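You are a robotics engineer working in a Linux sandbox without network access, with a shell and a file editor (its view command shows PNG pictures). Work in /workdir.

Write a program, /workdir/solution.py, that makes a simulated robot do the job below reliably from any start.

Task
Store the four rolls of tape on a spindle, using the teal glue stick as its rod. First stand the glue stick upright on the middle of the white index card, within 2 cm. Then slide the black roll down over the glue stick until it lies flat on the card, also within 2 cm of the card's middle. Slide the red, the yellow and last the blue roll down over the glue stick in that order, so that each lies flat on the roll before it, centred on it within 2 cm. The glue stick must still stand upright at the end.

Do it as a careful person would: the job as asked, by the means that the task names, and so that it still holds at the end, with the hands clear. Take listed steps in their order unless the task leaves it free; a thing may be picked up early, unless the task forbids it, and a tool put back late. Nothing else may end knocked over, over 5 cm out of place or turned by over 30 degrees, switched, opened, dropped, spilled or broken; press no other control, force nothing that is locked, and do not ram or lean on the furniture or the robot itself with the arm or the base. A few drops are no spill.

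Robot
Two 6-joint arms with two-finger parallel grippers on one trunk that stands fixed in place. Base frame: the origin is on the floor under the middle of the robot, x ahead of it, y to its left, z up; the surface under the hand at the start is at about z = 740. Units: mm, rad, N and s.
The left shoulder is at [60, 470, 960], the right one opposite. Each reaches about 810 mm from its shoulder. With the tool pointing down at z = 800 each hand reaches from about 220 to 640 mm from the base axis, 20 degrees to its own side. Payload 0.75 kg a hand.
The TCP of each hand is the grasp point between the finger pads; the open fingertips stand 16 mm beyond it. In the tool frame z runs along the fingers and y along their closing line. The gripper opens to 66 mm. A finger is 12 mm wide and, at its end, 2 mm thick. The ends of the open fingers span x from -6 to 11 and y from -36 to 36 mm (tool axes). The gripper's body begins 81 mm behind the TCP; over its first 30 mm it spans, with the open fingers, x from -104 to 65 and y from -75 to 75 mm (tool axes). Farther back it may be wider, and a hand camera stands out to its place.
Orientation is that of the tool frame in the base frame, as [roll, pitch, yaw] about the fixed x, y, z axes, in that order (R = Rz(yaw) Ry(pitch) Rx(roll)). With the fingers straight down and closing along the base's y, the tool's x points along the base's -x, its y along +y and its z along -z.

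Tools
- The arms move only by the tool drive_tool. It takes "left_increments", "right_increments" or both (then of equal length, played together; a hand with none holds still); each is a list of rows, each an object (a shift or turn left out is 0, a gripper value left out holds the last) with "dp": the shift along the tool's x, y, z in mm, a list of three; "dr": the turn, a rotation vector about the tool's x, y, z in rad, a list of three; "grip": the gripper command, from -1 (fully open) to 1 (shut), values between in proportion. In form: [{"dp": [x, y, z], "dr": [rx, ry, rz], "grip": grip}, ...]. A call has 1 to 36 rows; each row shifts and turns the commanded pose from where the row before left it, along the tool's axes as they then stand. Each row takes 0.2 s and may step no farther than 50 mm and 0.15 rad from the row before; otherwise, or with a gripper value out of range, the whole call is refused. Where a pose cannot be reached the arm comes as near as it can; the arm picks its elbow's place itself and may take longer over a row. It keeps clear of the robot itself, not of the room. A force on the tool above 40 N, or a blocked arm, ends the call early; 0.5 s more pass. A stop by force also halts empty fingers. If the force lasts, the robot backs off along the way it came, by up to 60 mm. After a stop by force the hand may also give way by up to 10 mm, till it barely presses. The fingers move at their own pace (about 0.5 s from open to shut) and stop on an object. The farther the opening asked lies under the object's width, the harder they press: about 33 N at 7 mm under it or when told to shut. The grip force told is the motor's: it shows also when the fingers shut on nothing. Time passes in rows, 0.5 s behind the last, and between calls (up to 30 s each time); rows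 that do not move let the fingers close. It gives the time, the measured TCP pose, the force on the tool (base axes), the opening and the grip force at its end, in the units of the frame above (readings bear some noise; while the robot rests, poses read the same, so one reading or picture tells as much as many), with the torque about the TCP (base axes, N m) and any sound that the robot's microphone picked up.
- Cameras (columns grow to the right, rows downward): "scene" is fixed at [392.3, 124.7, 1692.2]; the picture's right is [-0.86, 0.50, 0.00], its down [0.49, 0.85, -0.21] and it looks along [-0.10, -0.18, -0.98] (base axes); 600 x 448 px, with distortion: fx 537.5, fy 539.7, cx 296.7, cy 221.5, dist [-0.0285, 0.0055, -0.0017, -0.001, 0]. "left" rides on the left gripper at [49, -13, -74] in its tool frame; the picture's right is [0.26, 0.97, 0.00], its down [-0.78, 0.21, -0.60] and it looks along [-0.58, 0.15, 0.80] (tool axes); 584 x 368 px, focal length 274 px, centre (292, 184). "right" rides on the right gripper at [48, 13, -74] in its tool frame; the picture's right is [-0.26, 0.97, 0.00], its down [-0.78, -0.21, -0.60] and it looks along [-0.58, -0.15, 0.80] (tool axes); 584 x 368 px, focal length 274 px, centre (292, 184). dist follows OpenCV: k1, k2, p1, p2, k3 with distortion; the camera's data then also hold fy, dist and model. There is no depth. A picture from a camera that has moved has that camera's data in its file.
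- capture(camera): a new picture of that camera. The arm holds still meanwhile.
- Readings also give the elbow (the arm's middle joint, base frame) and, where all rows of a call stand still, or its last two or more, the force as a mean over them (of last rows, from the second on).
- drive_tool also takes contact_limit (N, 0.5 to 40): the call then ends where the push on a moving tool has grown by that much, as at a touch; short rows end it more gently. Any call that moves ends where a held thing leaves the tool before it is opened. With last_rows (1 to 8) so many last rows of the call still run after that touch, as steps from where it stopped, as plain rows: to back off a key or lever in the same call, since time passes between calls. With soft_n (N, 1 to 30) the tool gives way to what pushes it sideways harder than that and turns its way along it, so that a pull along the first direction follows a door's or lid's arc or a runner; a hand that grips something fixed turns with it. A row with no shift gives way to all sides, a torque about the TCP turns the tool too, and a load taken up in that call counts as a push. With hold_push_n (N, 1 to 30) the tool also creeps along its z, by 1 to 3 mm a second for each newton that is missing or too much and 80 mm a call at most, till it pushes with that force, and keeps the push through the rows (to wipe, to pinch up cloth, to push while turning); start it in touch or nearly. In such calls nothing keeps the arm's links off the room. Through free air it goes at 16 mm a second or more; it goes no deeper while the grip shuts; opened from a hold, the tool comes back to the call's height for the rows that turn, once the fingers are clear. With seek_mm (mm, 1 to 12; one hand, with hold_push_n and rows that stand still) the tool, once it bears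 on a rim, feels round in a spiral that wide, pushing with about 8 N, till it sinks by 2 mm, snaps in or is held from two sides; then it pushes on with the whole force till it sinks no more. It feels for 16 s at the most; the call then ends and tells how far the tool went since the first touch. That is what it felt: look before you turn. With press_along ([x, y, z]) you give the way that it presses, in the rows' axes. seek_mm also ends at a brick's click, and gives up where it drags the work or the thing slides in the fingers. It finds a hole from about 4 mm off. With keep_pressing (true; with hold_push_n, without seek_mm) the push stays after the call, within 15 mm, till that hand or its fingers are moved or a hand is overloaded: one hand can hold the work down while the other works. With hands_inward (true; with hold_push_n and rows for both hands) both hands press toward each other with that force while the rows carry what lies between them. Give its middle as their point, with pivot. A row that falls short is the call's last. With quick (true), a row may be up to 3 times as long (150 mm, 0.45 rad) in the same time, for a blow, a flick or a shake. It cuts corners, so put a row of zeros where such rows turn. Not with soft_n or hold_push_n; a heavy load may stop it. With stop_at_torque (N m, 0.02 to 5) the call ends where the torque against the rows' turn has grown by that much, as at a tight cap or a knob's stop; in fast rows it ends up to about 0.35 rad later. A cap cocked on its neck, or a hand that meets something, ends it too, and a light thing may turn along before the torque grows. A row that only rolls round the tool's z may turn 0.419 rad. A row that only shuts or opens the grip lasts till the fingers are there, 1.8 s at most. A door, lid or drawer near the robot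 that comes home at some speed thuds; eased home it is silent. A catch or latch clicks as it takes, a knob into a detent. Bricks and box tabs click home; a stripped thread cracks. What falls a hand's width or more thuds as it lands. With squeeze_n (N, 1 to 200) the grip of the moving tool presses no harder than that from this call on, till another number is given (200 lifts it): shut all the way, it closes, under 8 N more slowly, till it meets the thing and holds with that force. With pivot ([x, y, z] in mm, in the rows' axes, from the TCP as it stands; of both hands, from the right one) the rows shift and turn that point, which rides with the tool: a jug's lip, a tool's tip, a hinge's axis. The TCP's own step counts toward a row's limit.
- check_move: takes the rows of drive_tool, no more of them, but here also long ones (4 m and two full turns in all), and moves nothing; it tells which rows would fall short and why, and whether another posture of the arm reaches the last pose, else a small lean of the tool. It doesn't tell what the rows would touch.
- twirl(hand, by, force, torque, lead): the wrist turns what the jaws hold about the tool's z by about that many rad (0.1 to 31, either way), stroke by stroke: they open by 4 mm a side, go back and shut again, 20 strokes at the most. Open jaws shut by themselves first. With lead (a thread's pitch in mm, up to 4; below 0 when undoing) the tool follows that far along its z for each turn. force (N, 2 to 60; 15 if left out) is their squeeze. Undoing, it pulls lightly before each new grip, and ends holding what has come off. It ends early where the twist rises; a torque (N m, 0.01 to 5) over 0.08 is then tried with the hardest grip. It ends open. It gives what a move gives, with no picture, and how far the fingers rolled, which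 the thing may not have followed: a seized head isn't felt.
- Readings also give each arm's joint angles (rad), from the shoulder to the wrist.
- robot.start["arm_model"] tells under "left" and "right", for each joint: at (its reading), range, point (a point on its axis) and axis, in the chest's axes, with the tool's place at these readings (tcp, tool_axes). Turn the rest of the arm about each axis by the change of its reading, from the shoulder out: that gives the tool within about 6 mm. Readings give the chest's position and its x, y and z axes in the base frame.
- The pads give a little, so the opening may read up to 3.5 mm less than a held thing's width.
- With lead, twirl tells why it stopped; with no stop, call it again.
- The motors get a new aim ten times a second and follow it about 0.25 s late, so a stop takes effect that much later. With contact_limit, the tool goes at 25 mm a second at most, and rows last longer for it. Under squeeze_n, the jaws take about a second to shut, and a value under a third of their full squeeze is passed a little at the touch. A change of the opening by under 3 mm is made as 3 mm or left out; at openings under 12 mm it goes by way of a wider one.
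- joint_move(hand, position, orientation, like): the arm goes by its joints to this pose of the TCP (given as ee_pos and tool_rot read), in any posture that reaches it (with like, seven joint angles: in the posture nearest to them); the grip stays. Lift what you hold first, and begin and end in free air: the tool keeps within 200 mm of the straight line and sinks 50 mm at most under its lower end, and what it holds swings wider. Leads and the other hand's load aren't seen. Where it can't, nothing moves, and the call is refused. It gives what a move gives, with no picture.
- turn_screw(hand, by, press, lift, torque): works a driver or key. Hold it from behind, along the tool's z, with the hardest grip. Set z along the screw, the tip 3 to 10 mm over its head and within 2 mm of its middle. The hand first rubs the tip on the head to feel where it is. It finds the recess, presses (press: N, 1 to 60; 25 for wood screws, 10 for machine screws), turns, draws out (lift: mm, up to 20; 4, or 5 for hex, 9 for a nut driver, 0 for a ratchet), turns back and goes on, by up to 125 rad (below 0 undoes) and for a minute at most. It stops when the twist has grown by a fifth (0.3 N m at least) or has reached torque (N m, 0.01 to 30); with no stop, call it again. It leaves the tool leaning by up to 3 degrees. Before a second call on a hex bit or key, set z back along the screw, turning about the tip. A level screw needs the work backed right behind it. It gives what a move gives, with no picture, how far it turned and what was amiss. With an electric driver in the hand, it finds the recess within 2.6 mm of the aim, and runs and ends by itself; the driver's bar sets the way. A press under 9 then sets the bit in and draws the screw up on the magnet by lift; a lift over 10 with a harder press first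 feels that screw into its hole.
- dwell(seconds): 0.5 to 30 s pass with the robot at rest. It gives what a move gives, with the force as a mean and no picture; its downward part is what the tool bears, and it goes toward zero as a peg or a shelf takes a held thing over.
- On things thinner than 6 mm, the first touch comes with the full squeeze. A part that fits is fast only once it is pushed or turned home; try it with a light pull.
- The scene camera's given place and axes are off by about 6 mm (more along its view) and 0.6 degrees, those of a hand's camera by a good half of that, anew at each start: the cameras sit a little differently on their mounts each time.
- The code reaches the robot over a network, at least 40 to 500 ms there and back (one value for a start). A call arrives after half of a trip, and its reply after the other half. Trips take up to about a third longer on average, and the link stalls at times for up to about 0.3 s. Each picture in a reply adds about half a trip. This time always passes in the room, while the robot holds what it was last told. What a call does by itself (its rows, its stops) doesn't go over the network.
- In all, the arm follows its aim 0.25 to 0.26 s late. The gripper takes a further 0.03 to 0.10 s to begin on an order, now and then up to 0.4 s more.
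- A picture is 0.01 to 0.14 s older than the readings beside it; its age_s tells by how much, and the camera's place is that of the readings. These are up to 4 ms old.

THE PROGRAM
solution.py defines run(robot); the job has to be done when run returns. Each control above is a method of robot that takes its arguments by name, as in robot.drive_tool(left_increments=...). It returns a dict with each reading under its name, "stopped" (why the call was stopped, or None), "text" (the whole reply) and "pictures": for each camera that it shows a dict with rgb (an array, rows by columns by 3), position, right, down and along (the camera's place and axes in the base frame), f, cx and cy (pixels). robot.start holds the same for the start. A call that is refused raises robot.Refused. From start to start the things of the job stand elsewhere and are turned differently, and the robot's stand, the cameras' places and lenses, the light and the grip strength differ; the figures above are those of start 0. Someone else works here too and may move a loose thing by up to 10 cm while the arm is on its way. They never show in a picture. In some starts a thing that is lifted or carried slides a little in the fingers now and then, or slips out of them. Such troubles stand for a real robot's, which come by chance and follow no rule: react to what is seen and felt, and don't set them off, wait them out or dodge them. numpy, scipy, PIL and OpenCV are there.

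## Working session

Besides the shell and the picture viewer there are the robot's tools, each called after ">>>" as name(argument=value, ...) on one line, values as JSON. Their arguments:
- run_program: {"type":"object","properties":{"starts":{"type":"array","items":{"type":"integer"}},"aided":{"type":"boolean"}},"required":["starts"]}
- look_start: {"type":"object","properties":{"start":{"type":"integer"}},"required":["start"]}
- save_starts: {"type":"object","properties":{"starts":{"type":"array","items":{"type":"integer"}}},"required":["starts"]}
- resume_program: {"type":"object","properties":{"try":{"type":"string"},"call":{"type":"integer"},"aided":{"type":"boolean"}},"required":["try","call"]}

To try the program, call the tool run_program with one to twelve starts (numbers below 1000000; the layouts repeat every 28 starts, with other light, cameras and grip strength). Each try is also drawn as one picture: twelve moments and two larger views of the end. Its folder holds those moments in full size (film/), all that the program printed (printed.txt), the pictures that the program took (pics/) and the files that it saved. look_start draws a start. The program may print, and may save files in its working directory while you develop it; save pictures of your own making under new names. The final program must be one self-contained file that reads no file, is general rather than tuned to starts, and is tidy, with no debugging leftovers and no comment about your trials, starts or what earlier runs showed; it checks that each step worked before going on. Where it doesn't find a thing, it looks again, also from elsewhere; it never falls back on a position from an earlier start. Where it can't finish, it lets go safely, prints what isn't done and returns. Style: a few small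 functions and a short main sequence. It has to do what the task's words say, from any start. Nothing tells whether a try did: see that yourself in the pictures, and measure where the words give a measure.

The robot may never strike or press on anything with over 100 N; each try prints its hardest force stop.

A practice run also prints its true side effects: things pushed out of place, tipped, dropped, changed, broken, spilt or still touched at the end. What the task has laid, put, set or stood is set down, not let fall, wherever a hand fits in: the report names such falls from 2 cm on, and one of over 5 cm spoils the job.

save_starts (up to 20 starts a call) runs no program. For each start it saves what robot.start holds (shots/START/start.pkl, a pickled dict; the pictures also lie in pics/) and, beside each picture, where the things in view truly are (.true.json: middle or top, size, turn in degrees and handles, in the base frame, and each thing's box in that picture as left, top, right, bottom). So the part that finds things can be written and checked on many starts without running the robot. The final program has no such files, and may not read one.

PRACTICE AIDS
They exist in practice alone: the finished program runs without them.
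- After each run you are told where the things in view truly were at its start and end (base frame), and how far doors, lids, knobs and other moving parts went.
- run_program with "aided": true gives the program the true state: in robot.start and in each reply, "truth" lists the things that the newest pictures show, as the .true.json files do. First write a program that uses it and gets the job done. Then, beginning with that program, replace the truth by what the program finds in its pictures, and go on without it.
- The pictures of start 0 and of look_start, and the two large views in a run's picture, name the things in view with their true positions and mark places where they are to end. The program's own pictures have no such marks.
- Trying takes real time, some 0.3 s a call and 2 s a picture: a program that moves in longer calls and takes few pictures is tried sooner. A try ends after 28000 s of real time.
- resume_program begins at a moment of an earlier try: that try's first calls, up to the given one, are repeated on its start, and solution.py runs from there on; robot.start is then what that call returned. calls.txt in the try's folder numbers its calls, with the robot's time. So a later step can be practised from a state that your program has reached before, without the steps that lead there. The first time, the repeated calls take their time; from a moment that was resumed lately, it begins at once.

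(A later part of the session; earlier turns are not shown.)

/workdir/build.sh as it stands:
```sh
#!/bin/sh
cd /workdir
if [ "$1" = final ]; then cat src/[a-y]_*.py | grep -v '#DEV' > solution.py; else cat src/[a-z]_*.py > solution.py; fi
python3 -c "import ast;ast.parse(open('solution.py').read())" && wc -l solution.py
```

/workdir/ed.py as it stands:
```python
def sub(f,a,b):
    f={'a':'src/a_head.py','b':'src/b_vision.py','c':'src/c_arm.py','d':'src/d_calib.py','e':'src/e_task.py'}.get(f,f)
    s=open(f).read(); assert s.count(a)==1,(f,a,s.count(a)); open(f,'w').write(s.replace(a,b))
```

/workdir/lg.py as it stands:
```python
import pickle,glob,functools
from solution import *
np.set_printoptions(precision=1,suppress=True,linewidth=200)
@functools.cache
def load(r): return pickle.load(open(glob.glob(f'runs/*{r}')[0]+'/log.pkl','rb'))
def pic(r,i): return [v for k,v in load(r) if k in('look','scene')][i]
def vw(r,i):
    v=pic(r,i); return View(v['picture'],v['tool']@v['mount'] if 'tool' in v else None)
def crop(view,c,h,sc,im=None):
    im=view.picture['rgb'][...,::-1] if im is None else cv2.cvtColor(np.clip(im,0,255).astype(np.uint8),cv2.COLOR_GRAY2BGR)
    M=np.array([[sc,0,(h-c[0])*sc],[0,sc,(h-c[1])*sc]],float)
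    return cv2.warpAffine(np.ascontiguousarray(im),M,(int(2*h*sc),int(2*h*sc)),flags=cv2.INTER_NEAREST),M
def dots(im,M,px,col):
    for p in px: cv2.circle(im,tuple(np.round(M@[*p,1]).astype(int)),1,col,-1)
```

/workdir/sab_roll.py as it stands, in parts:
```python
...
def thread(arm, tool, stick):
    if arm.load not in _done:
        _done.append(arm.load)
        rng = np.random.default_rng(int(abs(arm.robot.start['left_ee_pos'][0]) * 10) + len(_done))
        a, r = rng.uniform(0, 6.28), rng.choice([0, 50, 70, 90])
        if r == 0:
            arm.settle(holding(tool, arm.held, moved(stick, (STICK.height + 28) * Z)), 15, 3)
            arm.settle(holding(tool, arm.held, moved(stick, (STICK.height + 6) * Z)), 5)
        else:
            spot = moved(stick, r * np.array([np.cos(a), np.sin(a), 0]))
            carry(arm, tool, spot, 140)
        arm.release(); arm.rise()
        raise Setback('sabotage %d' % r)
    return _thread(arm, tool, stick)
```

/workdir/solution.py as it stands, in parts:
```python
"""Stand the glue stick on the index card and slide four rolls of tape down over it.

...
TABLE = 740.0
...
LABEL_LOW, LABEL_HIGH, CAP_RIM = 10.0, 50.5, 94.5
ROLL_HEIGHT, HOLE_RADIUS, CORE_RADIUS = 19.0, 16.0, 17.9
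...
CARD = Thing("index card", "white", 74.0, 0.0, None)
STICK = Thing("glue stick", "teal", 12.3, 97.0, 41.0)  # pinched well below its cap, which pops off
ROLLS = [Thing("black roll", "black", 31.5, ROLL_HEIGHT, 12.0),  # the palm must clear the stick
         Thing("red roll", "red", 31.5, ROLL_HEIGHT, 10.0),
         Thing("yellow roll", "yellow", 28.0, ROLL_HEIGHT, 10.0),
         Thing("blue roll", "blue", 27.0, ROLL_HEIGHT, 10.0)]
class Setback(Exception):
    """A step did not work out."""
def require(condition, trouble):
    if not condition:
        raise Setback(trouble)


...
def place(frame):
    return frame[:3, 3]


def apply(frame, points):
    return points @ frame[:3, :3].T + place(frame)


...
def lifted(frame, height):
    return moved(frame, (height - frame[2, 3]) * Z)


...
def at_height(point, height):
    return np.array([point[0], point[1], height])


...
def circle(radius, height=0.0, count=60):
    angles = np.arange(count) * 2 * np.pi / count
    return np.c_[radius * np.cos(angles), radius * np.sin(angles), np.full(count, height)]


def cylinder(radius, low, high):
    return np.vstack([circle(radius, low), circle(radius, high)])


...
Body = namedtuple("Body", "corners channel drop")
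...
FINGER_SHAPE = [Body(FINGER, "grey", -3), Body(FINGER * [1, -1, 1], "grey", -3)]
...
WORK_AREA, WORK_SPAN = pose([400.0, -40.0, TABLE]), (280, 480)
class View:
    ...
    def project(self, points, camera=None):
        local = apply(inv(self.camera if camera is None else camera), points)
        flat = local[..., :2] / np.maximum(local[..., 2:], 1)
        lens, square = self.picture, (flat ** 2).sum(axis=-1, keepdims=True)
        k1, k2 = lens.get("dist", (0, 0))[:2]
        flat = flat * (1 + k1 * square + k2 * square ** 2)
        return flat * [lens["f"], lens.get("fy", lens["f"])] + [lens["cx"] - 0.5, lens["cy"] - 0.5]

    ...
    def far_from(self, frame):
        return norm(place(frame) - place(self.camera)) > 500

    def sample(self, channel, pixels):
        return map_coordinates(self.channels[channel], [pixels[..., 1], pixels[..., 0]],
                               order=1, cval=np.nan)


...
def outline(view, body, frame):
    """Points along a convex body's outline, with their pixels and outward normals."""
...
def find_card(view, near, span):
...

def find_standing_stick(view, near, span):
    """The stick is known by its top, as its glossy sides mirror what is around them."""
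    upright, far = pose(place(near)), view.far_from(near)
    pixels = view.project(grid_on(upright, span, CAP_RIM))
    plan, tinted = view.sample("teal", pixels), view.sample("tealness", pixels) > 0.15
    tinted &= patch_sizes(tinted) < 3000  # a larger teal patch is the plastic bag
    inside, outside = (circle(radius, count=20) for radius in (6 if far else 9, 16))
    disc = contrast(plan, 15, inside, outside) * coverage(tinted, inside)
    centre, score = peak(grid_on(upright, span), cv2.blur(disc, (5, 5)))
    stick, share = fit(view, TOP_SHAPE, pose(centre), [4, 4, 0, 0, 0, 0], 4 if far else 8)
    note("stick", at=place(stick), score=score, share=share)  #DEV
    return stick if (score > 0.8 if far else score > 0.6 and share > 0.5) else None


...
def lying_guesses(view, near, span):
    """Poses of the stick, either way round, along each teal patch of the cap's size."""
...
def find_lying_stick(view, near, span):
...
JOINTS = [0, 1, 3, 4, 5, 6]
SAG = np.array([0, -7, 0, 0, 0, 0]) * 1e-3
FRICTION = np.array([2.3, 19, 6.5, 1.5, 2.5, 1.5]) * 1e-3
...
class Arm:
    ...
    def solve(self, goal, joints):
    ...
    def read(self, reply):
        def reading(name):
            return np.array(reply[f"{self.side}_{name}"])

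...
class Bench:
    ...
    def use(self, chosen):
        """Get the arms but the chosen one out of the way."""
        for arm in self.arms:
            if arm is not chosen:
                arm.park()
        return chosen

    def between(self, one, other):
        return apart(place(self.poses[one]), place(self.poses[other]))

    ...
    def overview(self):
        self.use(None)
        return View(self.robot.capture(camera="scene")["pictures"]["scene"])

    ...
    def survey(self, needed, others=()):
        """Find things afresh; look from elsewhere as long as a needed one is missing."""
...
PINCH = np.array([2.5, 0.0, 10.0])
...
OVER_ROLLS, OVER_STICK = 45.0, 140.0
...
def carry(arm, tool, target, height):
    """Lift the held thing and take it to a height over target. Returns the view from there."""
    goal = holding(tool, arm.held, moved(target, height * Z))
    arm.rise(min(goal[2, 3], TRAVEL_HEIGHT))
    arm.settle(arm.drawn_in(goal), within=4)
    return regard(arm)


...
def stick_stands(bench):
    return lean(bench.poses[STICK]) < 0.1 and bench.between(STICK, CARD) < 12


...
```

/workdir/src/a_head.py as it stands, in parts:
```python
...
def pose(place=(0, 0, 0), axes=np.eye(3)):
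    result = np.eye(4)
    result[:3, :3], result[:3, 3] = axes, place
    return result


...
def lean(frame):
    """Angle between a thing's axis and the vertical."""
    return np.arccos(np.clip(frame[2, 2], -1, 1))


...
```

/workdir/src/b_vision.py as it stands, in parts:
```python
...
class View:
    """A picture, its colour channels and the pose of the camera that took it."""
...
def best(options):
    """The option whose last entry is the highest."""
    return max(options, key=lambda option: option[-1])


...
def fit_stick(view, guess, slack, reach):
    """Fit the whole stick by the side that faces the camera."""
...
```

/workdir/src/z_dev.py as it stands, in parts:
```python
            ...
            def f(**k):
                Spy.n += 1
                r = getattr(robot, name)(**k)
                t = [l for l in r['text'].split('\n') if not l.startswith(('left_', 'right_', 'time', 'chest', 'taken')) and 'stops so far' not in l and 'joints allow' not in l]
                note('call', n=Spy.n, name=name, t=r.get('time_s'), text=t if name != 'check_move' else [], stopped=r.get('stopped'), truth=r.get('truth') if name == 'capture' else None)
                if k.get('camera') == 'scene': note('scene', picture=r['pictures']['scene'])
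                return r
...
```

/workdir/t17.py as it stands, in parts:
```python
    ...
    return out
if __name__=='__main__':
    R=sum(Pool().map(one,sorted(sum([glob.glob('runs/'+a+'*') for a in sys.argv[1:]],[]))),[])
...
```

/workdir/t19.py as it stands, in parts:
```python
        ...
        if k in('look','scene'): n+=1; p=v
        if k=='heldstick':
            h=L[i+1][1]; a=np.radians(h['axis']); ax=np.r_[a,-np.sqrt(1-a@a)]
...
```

View /workdir/pics/h.png

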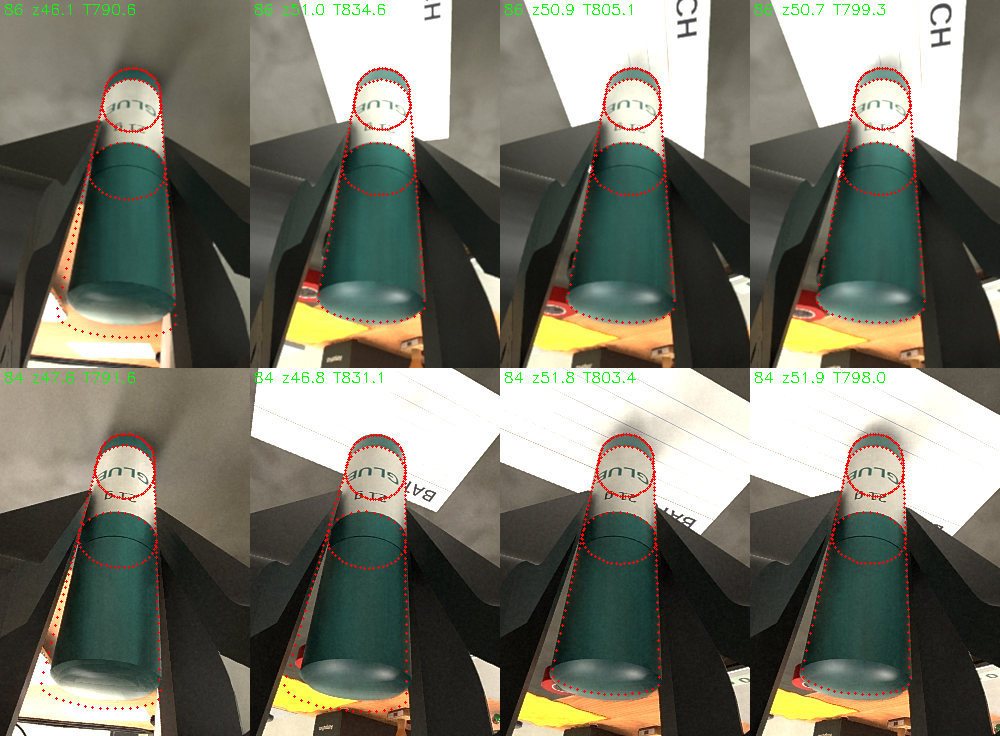

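```bash
cd /workdir && cat > t20.py <<'E'
from lg import *
import sys
from multiprocessing import Pool
def one(d):
    L=pickle.load(open(d+'/log.pkl','rb')); o=[]; held=None; last=None
    for i,(k,v) in enumerate(L):
        if k in('look','scene'): p=v
        if k=='stick': last=v['at']
        if k=='grip' and 20<v['opening']<27: held=inv(v['tool'])@pose(last)
        if k=='heldstick':
            view=View(p['picture'],p['tool']@p['mount']); e=p['tool']@held
            seen,share=best(fit_stick(view,e@pose(-s*Z),[4,4,4,.06,.06,.06],r) for s,r in [(-3,10),(0,10),(3,10),(6,10),(9,10),(12,10),(15,10),(0,24)])
            held=inv(p['tool'])@seen
            old=L[i+1][1]['at'][2] if L[i+1][0]=='held' else 0
            o.append('%.1f(%.2f)>%.1f(%.2f)'%(old,v['share'],held[2,3],share)+(' foot %.1f lean %.1f'%(seen[2,3],np.degrees(lean(seen))) if not o else ''))
    return d[5:].replace('start','')+' '+' | '.join(o[:4])
if __name__=='__main__':
    print(*Pool().map(one,sorted(sum([glob.glob('runs/'+a+'*') for a in sys.argv[1:]],[]))),sep='\n')
E
time python3 t20.py 018_start59 018_start62 019_start43 020 021
```

```text
018_59 49.5(0.64)>49.6(0.62) foot 739.1 lean 0.3 | 51.7(0.40)>51.9(0.40) | 0.0(0.27)>51.8(0.26) | 51.7(0.33)>51.9(0.33)
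018_62 51.4(0.52)>48.3(0.54) foot 742.0 lean 0.6 | 46.7(0.35)>45.7(0.35) | 50.6(0.31)>47.8(0.40) | 52.0(0.31)>50.2(0.32)
019_43 44.8(0.53)>46.5(0.55) foot 742.6 lean 0.2 | 52.2(0.57)>51.7(0.56) | 51.6(0.52)>51.7(0.52) | 51.8(0.54)>51.7(0.55)
020_34 51.4(0.59)>51.4(0.60) foot 740.3 lean 0.6 | 51.8(0.66)>51.8(0.66) | 51.2(0.60)>51.7(0.63) | 51.4(0.61)>51.5(0.60)
020_37 49.4(0.56)>45.9(0.57) foot 742.6 lean 1.5 | 53.0(0.51)>52.8(0.52) | 50.0(0.44)>53.3(0.47) | 47.9(0.43)>53.3(0.46)
020_43 45.2(0.51)>45.2(0.53) foot 744.9 lean 1.5 | 50.7(0.60)>50.8(0.60) | 50.4(0.57)>50.5(0.57) | 50.4(0.58)>50.5(0.58)
020_45 44.6(0.57)>44.5(0.57) foot 744.4 lean 1.5 | 50.0(0.47)>51.7(0.51) | 51.7(0.47)>51.7(0.49) | 51.9(0.44)>51.9(0.46)
021_84 47.6(0.58)>47.2(0.59) foot 743.2 lean 1.3 | 46.8(0.36)>51.9(0.37) | 51.8(0.36)>51.6(0.38) | 51.9(0.38)>51.9(0.39)
021_85 49.2(0.60)>49.0(0.60) foot 741.0 lean 0.7 | 51.3(0.54)>52.5(0.55) | 51.5(0.55)>51.5(0.54) | 50.6(0.52)>51.5(0.54)
021_86 46.1(0.53)>48.3(0.56) foot 741.4 lean 0.7 | 51.0(0.53)>51.0(0.54) | 50.9(0.48)>51.0(0.51) | 50.7(0.52)>50.8(0.51)
021_87 50.7(0.75)>50.7(0.75) foot 739.9 lean 0.3 | 50.7(0.48)>50.7(0.49) | 50.7(0.51)>50.7(0.51) | 50.8(0.50)>50.8(0.50)
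021_88 45.8(0.66)>45.8(0.67) foot 740.5 lean 0.5 | 46.0(0.58)>46.0(0.59) | 46.0(0.53)>46.0(0.53) | 46.0(0.53)>46.0(0.53)
021_89 54.9(0.58)>54.8(0.57) foot 737.8 lean 1.2 | 55.6(0.46)>55.6(0.49) | 55.2(0.44)>55.2(0.46) | 55.1(0.45)>55.1(0.43)
021_90 50.9(0.58)>50.8(0.61) foot 739.1 lean 1.3 | 50.7(0.50)>50.7(0.49) | 49.8(0.45)>51.0(0.46) | 49.7(0.48)>49.9(0.49)
021_91 51.9(0.65)>51.9(0.65) foot 738.9 lean 0.6 | 51.6(0.41)>51.6(0.42) | 51.6(0.41)>51.6(0.42) | 51.6(0.44)>51.7(0.43)
021_92 50.8(0.64)>50.8(0.64) foot 739.8 lean 0.9 | 52.3(0.57)>52.3(0.60) | 51.5(0.60)>51.6(0.61) | 51.3(0.58)>51.3(0.58)
021_93 44.9(0.57)>45.0(0.59) foot 742.5 lean 1.0 | 46.9(0.51)>46.9(0.51) | 46.8(0.43)>46.9(0.43) | 46.8(0.45)>46.8(0.46)
021_94 49.3(0.64)>49.3(0.66) foot 739.9 lean 0.9 | 52.0(0.57)>52.2(0.61) | 51.6(0.57)>53.7(0.57) | 51.7(0.57)>51.9(0.58)
021_95 51.1(0.57)>51.1(0.58) foot 739.5 lean 0.9 | 51.9(0.43)>52.4(0.44) | 52.0(0.38)>51.8(0.42) | 52.1(0.43)>52.1(0.43)
real	0m40.006s
user	1m15.966s
sys	0m0.907s
```

```bash
cd /workdir && cat > t20.py <<'E'
from lg import *
import sys, solution as S
from multiprocessing import Pool
def one(a):
    d,(clip,reach,slack)=a
    L=pickle.load(open(d+'/log.pkl','rb')); o=[]; held=None; last=None
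    for i,(k,v) in enumerate(L):
        if k in('look','scene'): p=v
        if k=='stick': last=v['at']
        if k=='grip' and 20<v['opening']<27: held=h0=inv(v['tool'])@pose(last)
        if k=='heldstick' and len(o)<4:
            view=View(p['picture'],p['tool']@p['mount']); e=p['tool']@held
            r,g,b=cv2.GaussianBlur(p['picture']["rgb"].astype(np.float32), (0, 0), 0.7).transpose(2,0,1)
            view.channels['teal']=np.maximum(np.minimum(g,b)-r-np.maximum(b-g-15,0),clip)
            seen,share=fit_stick(view,e,slack,reach)
            held=inv(p['tool'])@seen; D=inv(h0)@held
            o.append([D[2,3],norm(D[:2,3]),np.degrees(lean(D)),share])
    return o
if __name__=='__main__':
    ds=sorted(sum([glob.glob('runs/'+a+'*') for a in sys.argv[1:]],[]))
    s6=[6,6,6,.1,.1,.1]
    for var in [(0,24,s6),(-10,24,s6),(-20,24,s6),(-40,24,s6),(-200,24,s6)]:
        A=np.array(Pool().map(one,[(d,var) for d in ds]))
        print(var[:2],'dz',np.percentile(A[...,0],[0,5,25,50,75,95,100]),'range',np.percentile(np.ptp(A[...,0],axis=1),[50,75,90,100]),'lean',np.percentile(A[...,2],[50,90,100]),'share',np.percentile(A[...,3]*100,[0,5,50]))
E
time python3 t20.py 018 019 020 021
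```

```text
(0, 24) dz [-3.9 -2.7 -1.2 -0.5  0.1  3.6  5. ] range [1.6 4.2 5.2 7.2] lean [0.6 1.3 2.3] share [26.9 37.2 55.1]
(-10, 24) dz [-3.  -2.  -0.8 -0.2  0.4  0.9  5.2] range [0.7 1.7 2.7 6.4] lean [0.4 0.9 2.2] share [42.3 48.6 63.1]
(-20, 24) dz [-2.9 -2.  -0.8  0.   0.6  1.1  5.1] range [0.2 1.4 2.7 6.5] lean [0.4 0.8 1.9] share [43.5 49.1 64.2]
(-40, 24) dz [-2.7 -1.8 -0.5  0.2  0.7  1.2  1.9] range [0.2 0.6 2.5 3.5] lean [0.3 0.7 1.3] share [45.5 50.  64.3]
(-200, 24) dz [-2.4 -1.5 -0.2  0.5  0.9  1.5  2.2] range [0.2 0.4 2.5 3.5] lean [0.3 0.7 1.3] share [46.2 50.6 64. ]
real	1m18.389s
user	2m19.299s
sys	0m7.075s
```

```bash
cd /workdir && python3 - <<'E'
from ed import sub
sub('b','''STICK_SHAPE = [Body(cylinder(STICK.radius, LABEL_HIGH, CAP_RIM), "teal", 4),''','''STICK_SHAPE = [Body(cylinder(STICK.radius, LABEL_HIGH, CAP_RIM), "cool", 4),''')
sub('b','''Body(cylinder(STICK.radius, 0, LABEL_LOW), "teal", 4)]''','''Body(cylinder(STICK.radius, 0, LABEL_LOW), "cool", 4)]''')
sub('b','''        teal = np.maximum(np.minimum(green, blue) - red - np.maximum(blue - green - 15, 0), 0)
''','''        cool = np.minimum(green, blue) - red - np.maximum(blue - green - 15, 0)
''')
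sub('b','''"teal": teal, "tealness": teal / level,''','''"cool": cool, "teal": np.maximum(cool, 0), "tealness": cool / level,''')
sub('e','seen = seen if share > 0.18 else None','seen = seen if share > 0.25 else None')
E
./build.sh
cat > t21.py <<'E'
from lg import *
import sys, solution as S
from multiprocessing import Pool
def score(view,near,span):
    o=[0]
    for guess in lying_guesses(view, near, span):
        stick, share = fit_stick(view, guess, [10, 10, 1, 0, 0, 0.2], 4 if view.far_from(guess) else 12)
        waist = view.project(apply(stick, circle(STICK.radius, LABEL_HIGH - 12)))
        o.append(share * np.isfinite(view.sample("grey", waist)).mean())
    return max(o)
def one(d):
    try: L=pickle.load(open(d+'/log.pkl','rb'))
    except Exception: return []
    out=[];n=-1;cal=0;lying=False;cur=None;sab='_done' in open(d+'/solution.py').read() and 'sabotage %d' not in open(d+'/solution.py').read()
    for i,(k,v) in enumerate(L):
        if k=='calib': cal+=1
        if k=='plan': cur=v['thing']
        if k=='call' and v['truth']:
            for x in v['truth']:
                if x['name']=='glue stick': lying=x['centre'][2]<765
        if k in('look','scene'):
            n+=1
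            if cal<2 or k=='look' and (v['opening']<64 or (cur!='glue stick' and v['tool'][2,3]<960)): continue
            view=View(v['picture'],v['tool']@v['mount'] if k=='look' else None)
            new=score(view,WORK_AREA,WORK_SPAN); view.channels['cool']=view.channels['teal']; old=score(view,WORK_AREA,WORK_SPAN)
            out.append((k,lying,d[5:].replace('start','')+'#%d'%n,old,new))
    return out
if __name__=='__main__':
    R=sum(Pool().map(one,sorted(sum([glob.glob('runs/'+a+'*') for a in sys.argv[1:]],[]))),[])
    for k in('scene','look'):
        for ly in(0,1):
            v=[r for r in R if r[0]==k and r[1]==ly and r[4]>0]; print(k,'lying' if ly else 'standing',len(v))
            if v: print('  ',np.percentile([r[4]*100 for r in v],[5,25,50,75,95]),*['%s %.2f>%.2f;'%r[2:] for r in sorted(v,key=lambda r:r[4]*(1 if ly else -1))[:12]])
E
grep -l "sabotage" runs/*/solution.py | tr '\n' ' '; time timeout 570 python3 t21.py 016 017 020 021_start8
```

```text
1073 solution.py
runs/012_start28/solution.py runs/012_start29/solution.py runs/012_start33/solution.py runs/013_start28/solution.py runs/013_start30/solution.py runs/013_start31/solution.py runs/013_start33/solution.py runs/014_start30/solution.py runs/014_start31/solution.py runs/014_start32/solution.py runs/014_start36/solution.py runs/017_start28/solution.py runs/017_start29/solution.py runs/017_start30/solution.py runs/017_start32/solution.py scene standing 103
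   [25.6 27.7 32.5 38.8 47.2] 017_29#14 0.43>0.52; 017_29#68 0.49>0.49; 017_29#69 0.49>0.49; 017_29#15 0.43>0.47; 020_43#102 0.26>0.47; 016_38#14 0.47>0.47; 020_43#14 0.45>0.47; 020_43#15 0.45>0.47; 016_38#13 0.45>0.45; 021_87#14 0.44>0.45; 021_87#15 0.44>0.45; 016_31#14 0.44>0.45;
scene lying 0
look standing 162
   [18.  25.2 28.3 30.9 33.5] 020_37#37 0.32>0.38; 021_87#36 0.35>0.35; 017_28#119 0.35>0.35; 017_29#140 0.28>0.35; 017_28#62 0.37>0.34; 017_28#100 0.35>0.34; 017_29#204 0.29>0.34; 016_31#15 0.33>0.34; 021_84#50 0.26>0.34; 020_43#16 0.33>0.33; 021_89#17 0.25>0.33; 016_37#15 0.35>0.33;
look lying 0
real	1m13.283s
user	2m16.654s
sys	0m1.091s
```

```bash
cd /workdir && timeout 500 python3 t21.py 014 | cut -c1-330; cat > t22.py <<'E'
from lg import *
ims=[]
for r in ['018_start58','017_start28','017_start29']:
    v=[x for k,x in load(r) if k=='scene'][-1]
    ims.append(v['picture']['rgb'][...,::-1])
    print([ (x['centre'],x.get('tilt')) for x in ([c for k,c in load(r) if k=='call' and c['truth']] or [{'truth':[]}])[-1]['truth'] if 'tape' in x['name']])
cv2.imwrite('pics/h.png',np.hstack(ims))
E
python3 t22.py
```

```text
scene standing 4
   [43.7 43.8 44.1 44.3 44.5] 014_31#14 0.44>0.45; 014_36#15 0.43>0.44; 014_31#13 0.43>0.44; 014_36#14 0.43>0.44;
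scene lying 9
   [ 95.7  99.4  99.4 100.  100. ] 014_36#20 0.93>0.93; 014_31#23 0.99>0.99; 014_31#27 0.99>0.99; 014_31#29 0.99>0.99; 014_32#20 0.97>0.99; 014_30#20 0.98>0.99; 014_31#19 0.99>1.00; 014_31#21 0.99>1.00; 014_31#25 0.99>1.00;
look standing 10
   [13.2 16.6 19.6 29.7 36. ] 014_30#16 0.38>0.36; 014_31#15 0.37>0.35; 014_30#17 0.33>0.30; 014_31#16 0.33>0.29; 014_36#17 0.20>0.20; 014_36#16 0.18>0.20; 014_32#16 0.18>0.18; 014_32#17 0.17>0.16; 014_32#18 0.16>0.16; 014_36#18 0.12>0.11;
look lying 15
   [79.9 82.4 89.4 94.1 96.7] 014_36#23 0.78>0.80; 014_36#22 0.78>0.80; 014_36#21 0.78>0.82; 014_32#28 0.81>0.82; 014_32#23 0.79>0.83; 014_32#22 0.85>0.86; 014_30#27 0.90>0.89; 014_32#27 0.82>0.89; 014_30#28 0.91>0.91; 014_30#23 0.93>0.93; 014_32#21 0.91>0.94; 014_32#26 0.94>0.94;
[]
[([310.0, 21.0, 750.0], 0), ([296.0, -168.0, 749.0], 0), ([412.0, 187.0, 749.0], 0)]
[([295.0, -60.0, 750.0], 0), ([296.0, -61.0, 769.0], 0), ([298.0, -61.0, 788.0], 180), ([194.0, -136.0, 766.0], 90)]
```

View /workdir/pics/h.png

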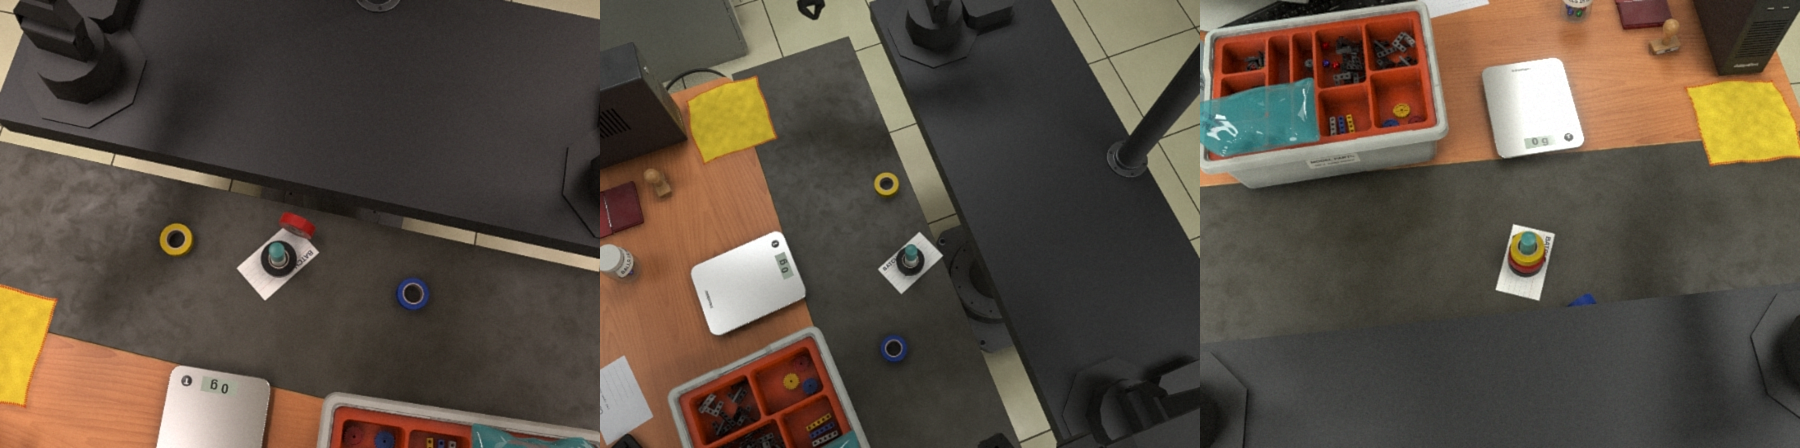

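```bash
cd /workdir && python3 - <<'E'
from ed import sub
sub('e','''        view = carry(arm, tool, spot, OVER_STICK)
''','''        view = carry(arm, tool, spot, OVER_STICK)
        require(apply(inv(arm.held), PINCH)[2] < ROLL_HEIGHT - 1,
                f"the {arm.load.name} has slid to the fingertips")
''')
sub('e','''def stick_stands(bench):
    return lean(bench.poses[STICK]) < 0.1 and bench.between(STICK, CARD) < 12
''','''def stick_stands(bench, within=10):
    return lean(bench.poses[STICK]) < 0.1 and bench.between(STICK, CARD) < within
''')
sub('e','''def persist(bench, step):''','''def check_spindle(bench):
    """With the hands clear, see that the stick is upright and the stack has kept its place."""
    bench.survey([CARD, STICK])
    require(stick_stands(bench, within=16), "the glue stick has left the card's middle")


def persist(bench, step):''')
sub('e','''              for level, roll in enumerate(ROLLS)]
''','''              for level, roll in enumerate(ROLLS)]
    steps += [("leave the spindle standing on the card's middle", check_spindle)]
''')
sub('e','''    with suppress(Setback):
        bench.overview()''','''    with suppress(Setback):
        bench.use(None)''')
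E
./build.sh final; awk 'length>100{print FILENAME": "FNR": "$0}' solution.py; python3 -m pyflakes solution.py 2>&1 | head; tail -c 200 solution.py | cat -A | tail -3
```

```text
1044 solution.py
solution.py: 358:     return find_standing_stick(view, pose(at_height(place(near), TABLE)), span) if lying is None else lying
solution.py: 437:         stated = pose(reading("ee_pos"), Rotation.from_euler("xyz", reading("tool_rot")).as_matrix())
solution.py: 515:             self.friction = np.clip(self.friction + 0.15 * miss * way[-1], 0.4 * FRICTION, 2 * FRICTION)
solution.py: 591:     points, _, normals = map(np.vstack, zip(*(outline(view, body.corners, fingers) for body in FINGER_SHAPE)))
python3.13: No module named pyflakes
            break$
    with suppress(Setback):$
        bench.use(None)$
```

```bash
cd /workdir && python3 - <<'E'
from ed import sub
sub('b','[(None, 0.5)]','[(None, 0.6)]')
sub('b','''    lying = find_lying_stick(view, near, span)
    return find_standing_stick(view, pose(at_height(place(near), TABLE)), span) if lying is None else lying
''','''    lying = find_lying_stick(view, near, span)
    return find_standing_stick(view, lifted(near, TABLE), span) if lying is None else lying
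''')
sub('c','''        stated = pose(reading("ee_pos"), Rotation.from_euler("xyz", reading("tool_rot")).as_matrix())
        self.joints = self.solve(stated, reading("joint angles")[JOINTS])
''','''        axes = Rotation.from_euler("xyz", reading("tool_rot")).as_matrix()
        self.joints = self.solve(pose(reading("ee_pos"), axes), reading("joint angles")[JOINTS])
''')
sub('c','''        if learn and self.push > 20:
            self.sag = SAG
            raise Setback(f"the {self.side} hand met something")
        if learn:
            miss = np.clip(path[-1] - self.joints, -0.012, 0.012)
            self.sag = self.sag + 0.4 * miss
            self.friction = np.clip(self.friction + 0.15 * miss * way[-1], 0.4 * FRICTION, 2 * FRICTION)
''','''        if learn:
            self.learn_from(path[-1] - self.joints, way[-1])

    def learn_from(self, miss, way):
        """Adapt sag and friction to what a move through free air has missed."""
        if self.push > 20:
            self.sag = SAG
            raise Setback(f"the {self.side} hand met something")
        miss = np.clip(miss, -0.012, 0.012)
        self.sag = self.sag + 0.4 * miss
        self.friction = np.clip(self.friction + 0.15 * miss * way, 0.4 * FRICTION, 2 * FRICTION)
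''')
sub('d','''    points, _, normals = map(np.vstack, zip(*(outline(view, body.corners, fingers) for body in FINGER_SHAPE)))
''','''    outlines = [outline(view, body.corners, fingers) for body in FINGER_SHAPE]
    points, _, normals = map(np.vstack, zip(*outlines))
''')
sub('a','''  # pinched well below its cap, which pops off''','''  # pinched by its body, below the cap''')
sub('a','''Thing = namedtuple("Thing", "name colour radius height pinch")
''','''Thing = namedtuple("Thing", "name colour radius height pinch")  # pinch: height of the grasp
''')
sub('b','''  # a larger teal patch is the plastic bag''','''  # mm2; a larger patch is something else''')
sub('b','''def find_card(view, near, span):
''','''def find_card(view, near, span):
    """The card is known as a bright oblong of its size."""
''')
sub('b','''    """A roll is known by its white core in tape of its colour; the least share of it must show."""''',
'''    """A roll is known by its white core in tape of its colour; least is how much must show."""''')
E
./build.sh final; awk 'length>100{print FILENAME": "FNR": "$0}' solution.py; grep -n "note(\|print(\|open(\|#" solution.py | grep -v -- '-----'
python3 - <<'E'
import ast,re
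s=open('/workdir/solution.py').read(); t=ast.parse(s)
names=[n.name for n in ast.walk(t) if isinstance(n,(ast.FunctionDef,ast.ClassDef))]+[x.id for n in t.body if isinstance(n,ast.Assign) for g in n.targets for x in ast.walk(g) if isinstance(x,ast.Name)]+[a.asname or a.name for n in t.body if isinstance(n,(ast.Import,ast.ImportFrom)) for a in n.names]
print('unused',[n for n in names if len(re.findall(r'\b'+n+r'\b',s))<2])
print('longest',sorted([(n.end_lineno-n.lineno+1,n.name) for n in ast.walk(t) if isinstance(n,ast.FunctionDef)])[-8:])
E
./build.sh
```

```text
1050 solution.py
19:Thing = namedtuple("Thing", "name colour radius height pinch")  # pinch: height of the grasp
28:STICK = Thing("glue stick", "teal", 12.3, 97.0, 41.0)  # pinched by its body, below the cap
29:ROLLS = [Thing("black roll", "black", 31.5, ROLL_HEIGHT, 12.0),  # the palm must clear the stick
104:# A shape is a list of convex bodies; a colour channel drops by at least so much at each one's edge.
307:    tinted &= patch_sizes(tinted) < 3000  # mm2; a larger patch is something else
573:# Where to look at a spot from: height, distance back, yaw and tilt.
1028:        bench.hands_first = attempt in (3, 4)  # the scene camera's view may be misleading
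1047:            print(f"Stopped, as {trouble}. Not done:", "; ".join(name for name, _ in steps[done:]))
unused []
longest [(17, 'finger_marks'), (17, 'follow'), (17, 'pick_up'), (18, 'sight_stick'), (19, 'find_marks'), (20, 'plan_carry'), (21, 'calibrate'), (22, 'home_in')]
1088 solution.py
```

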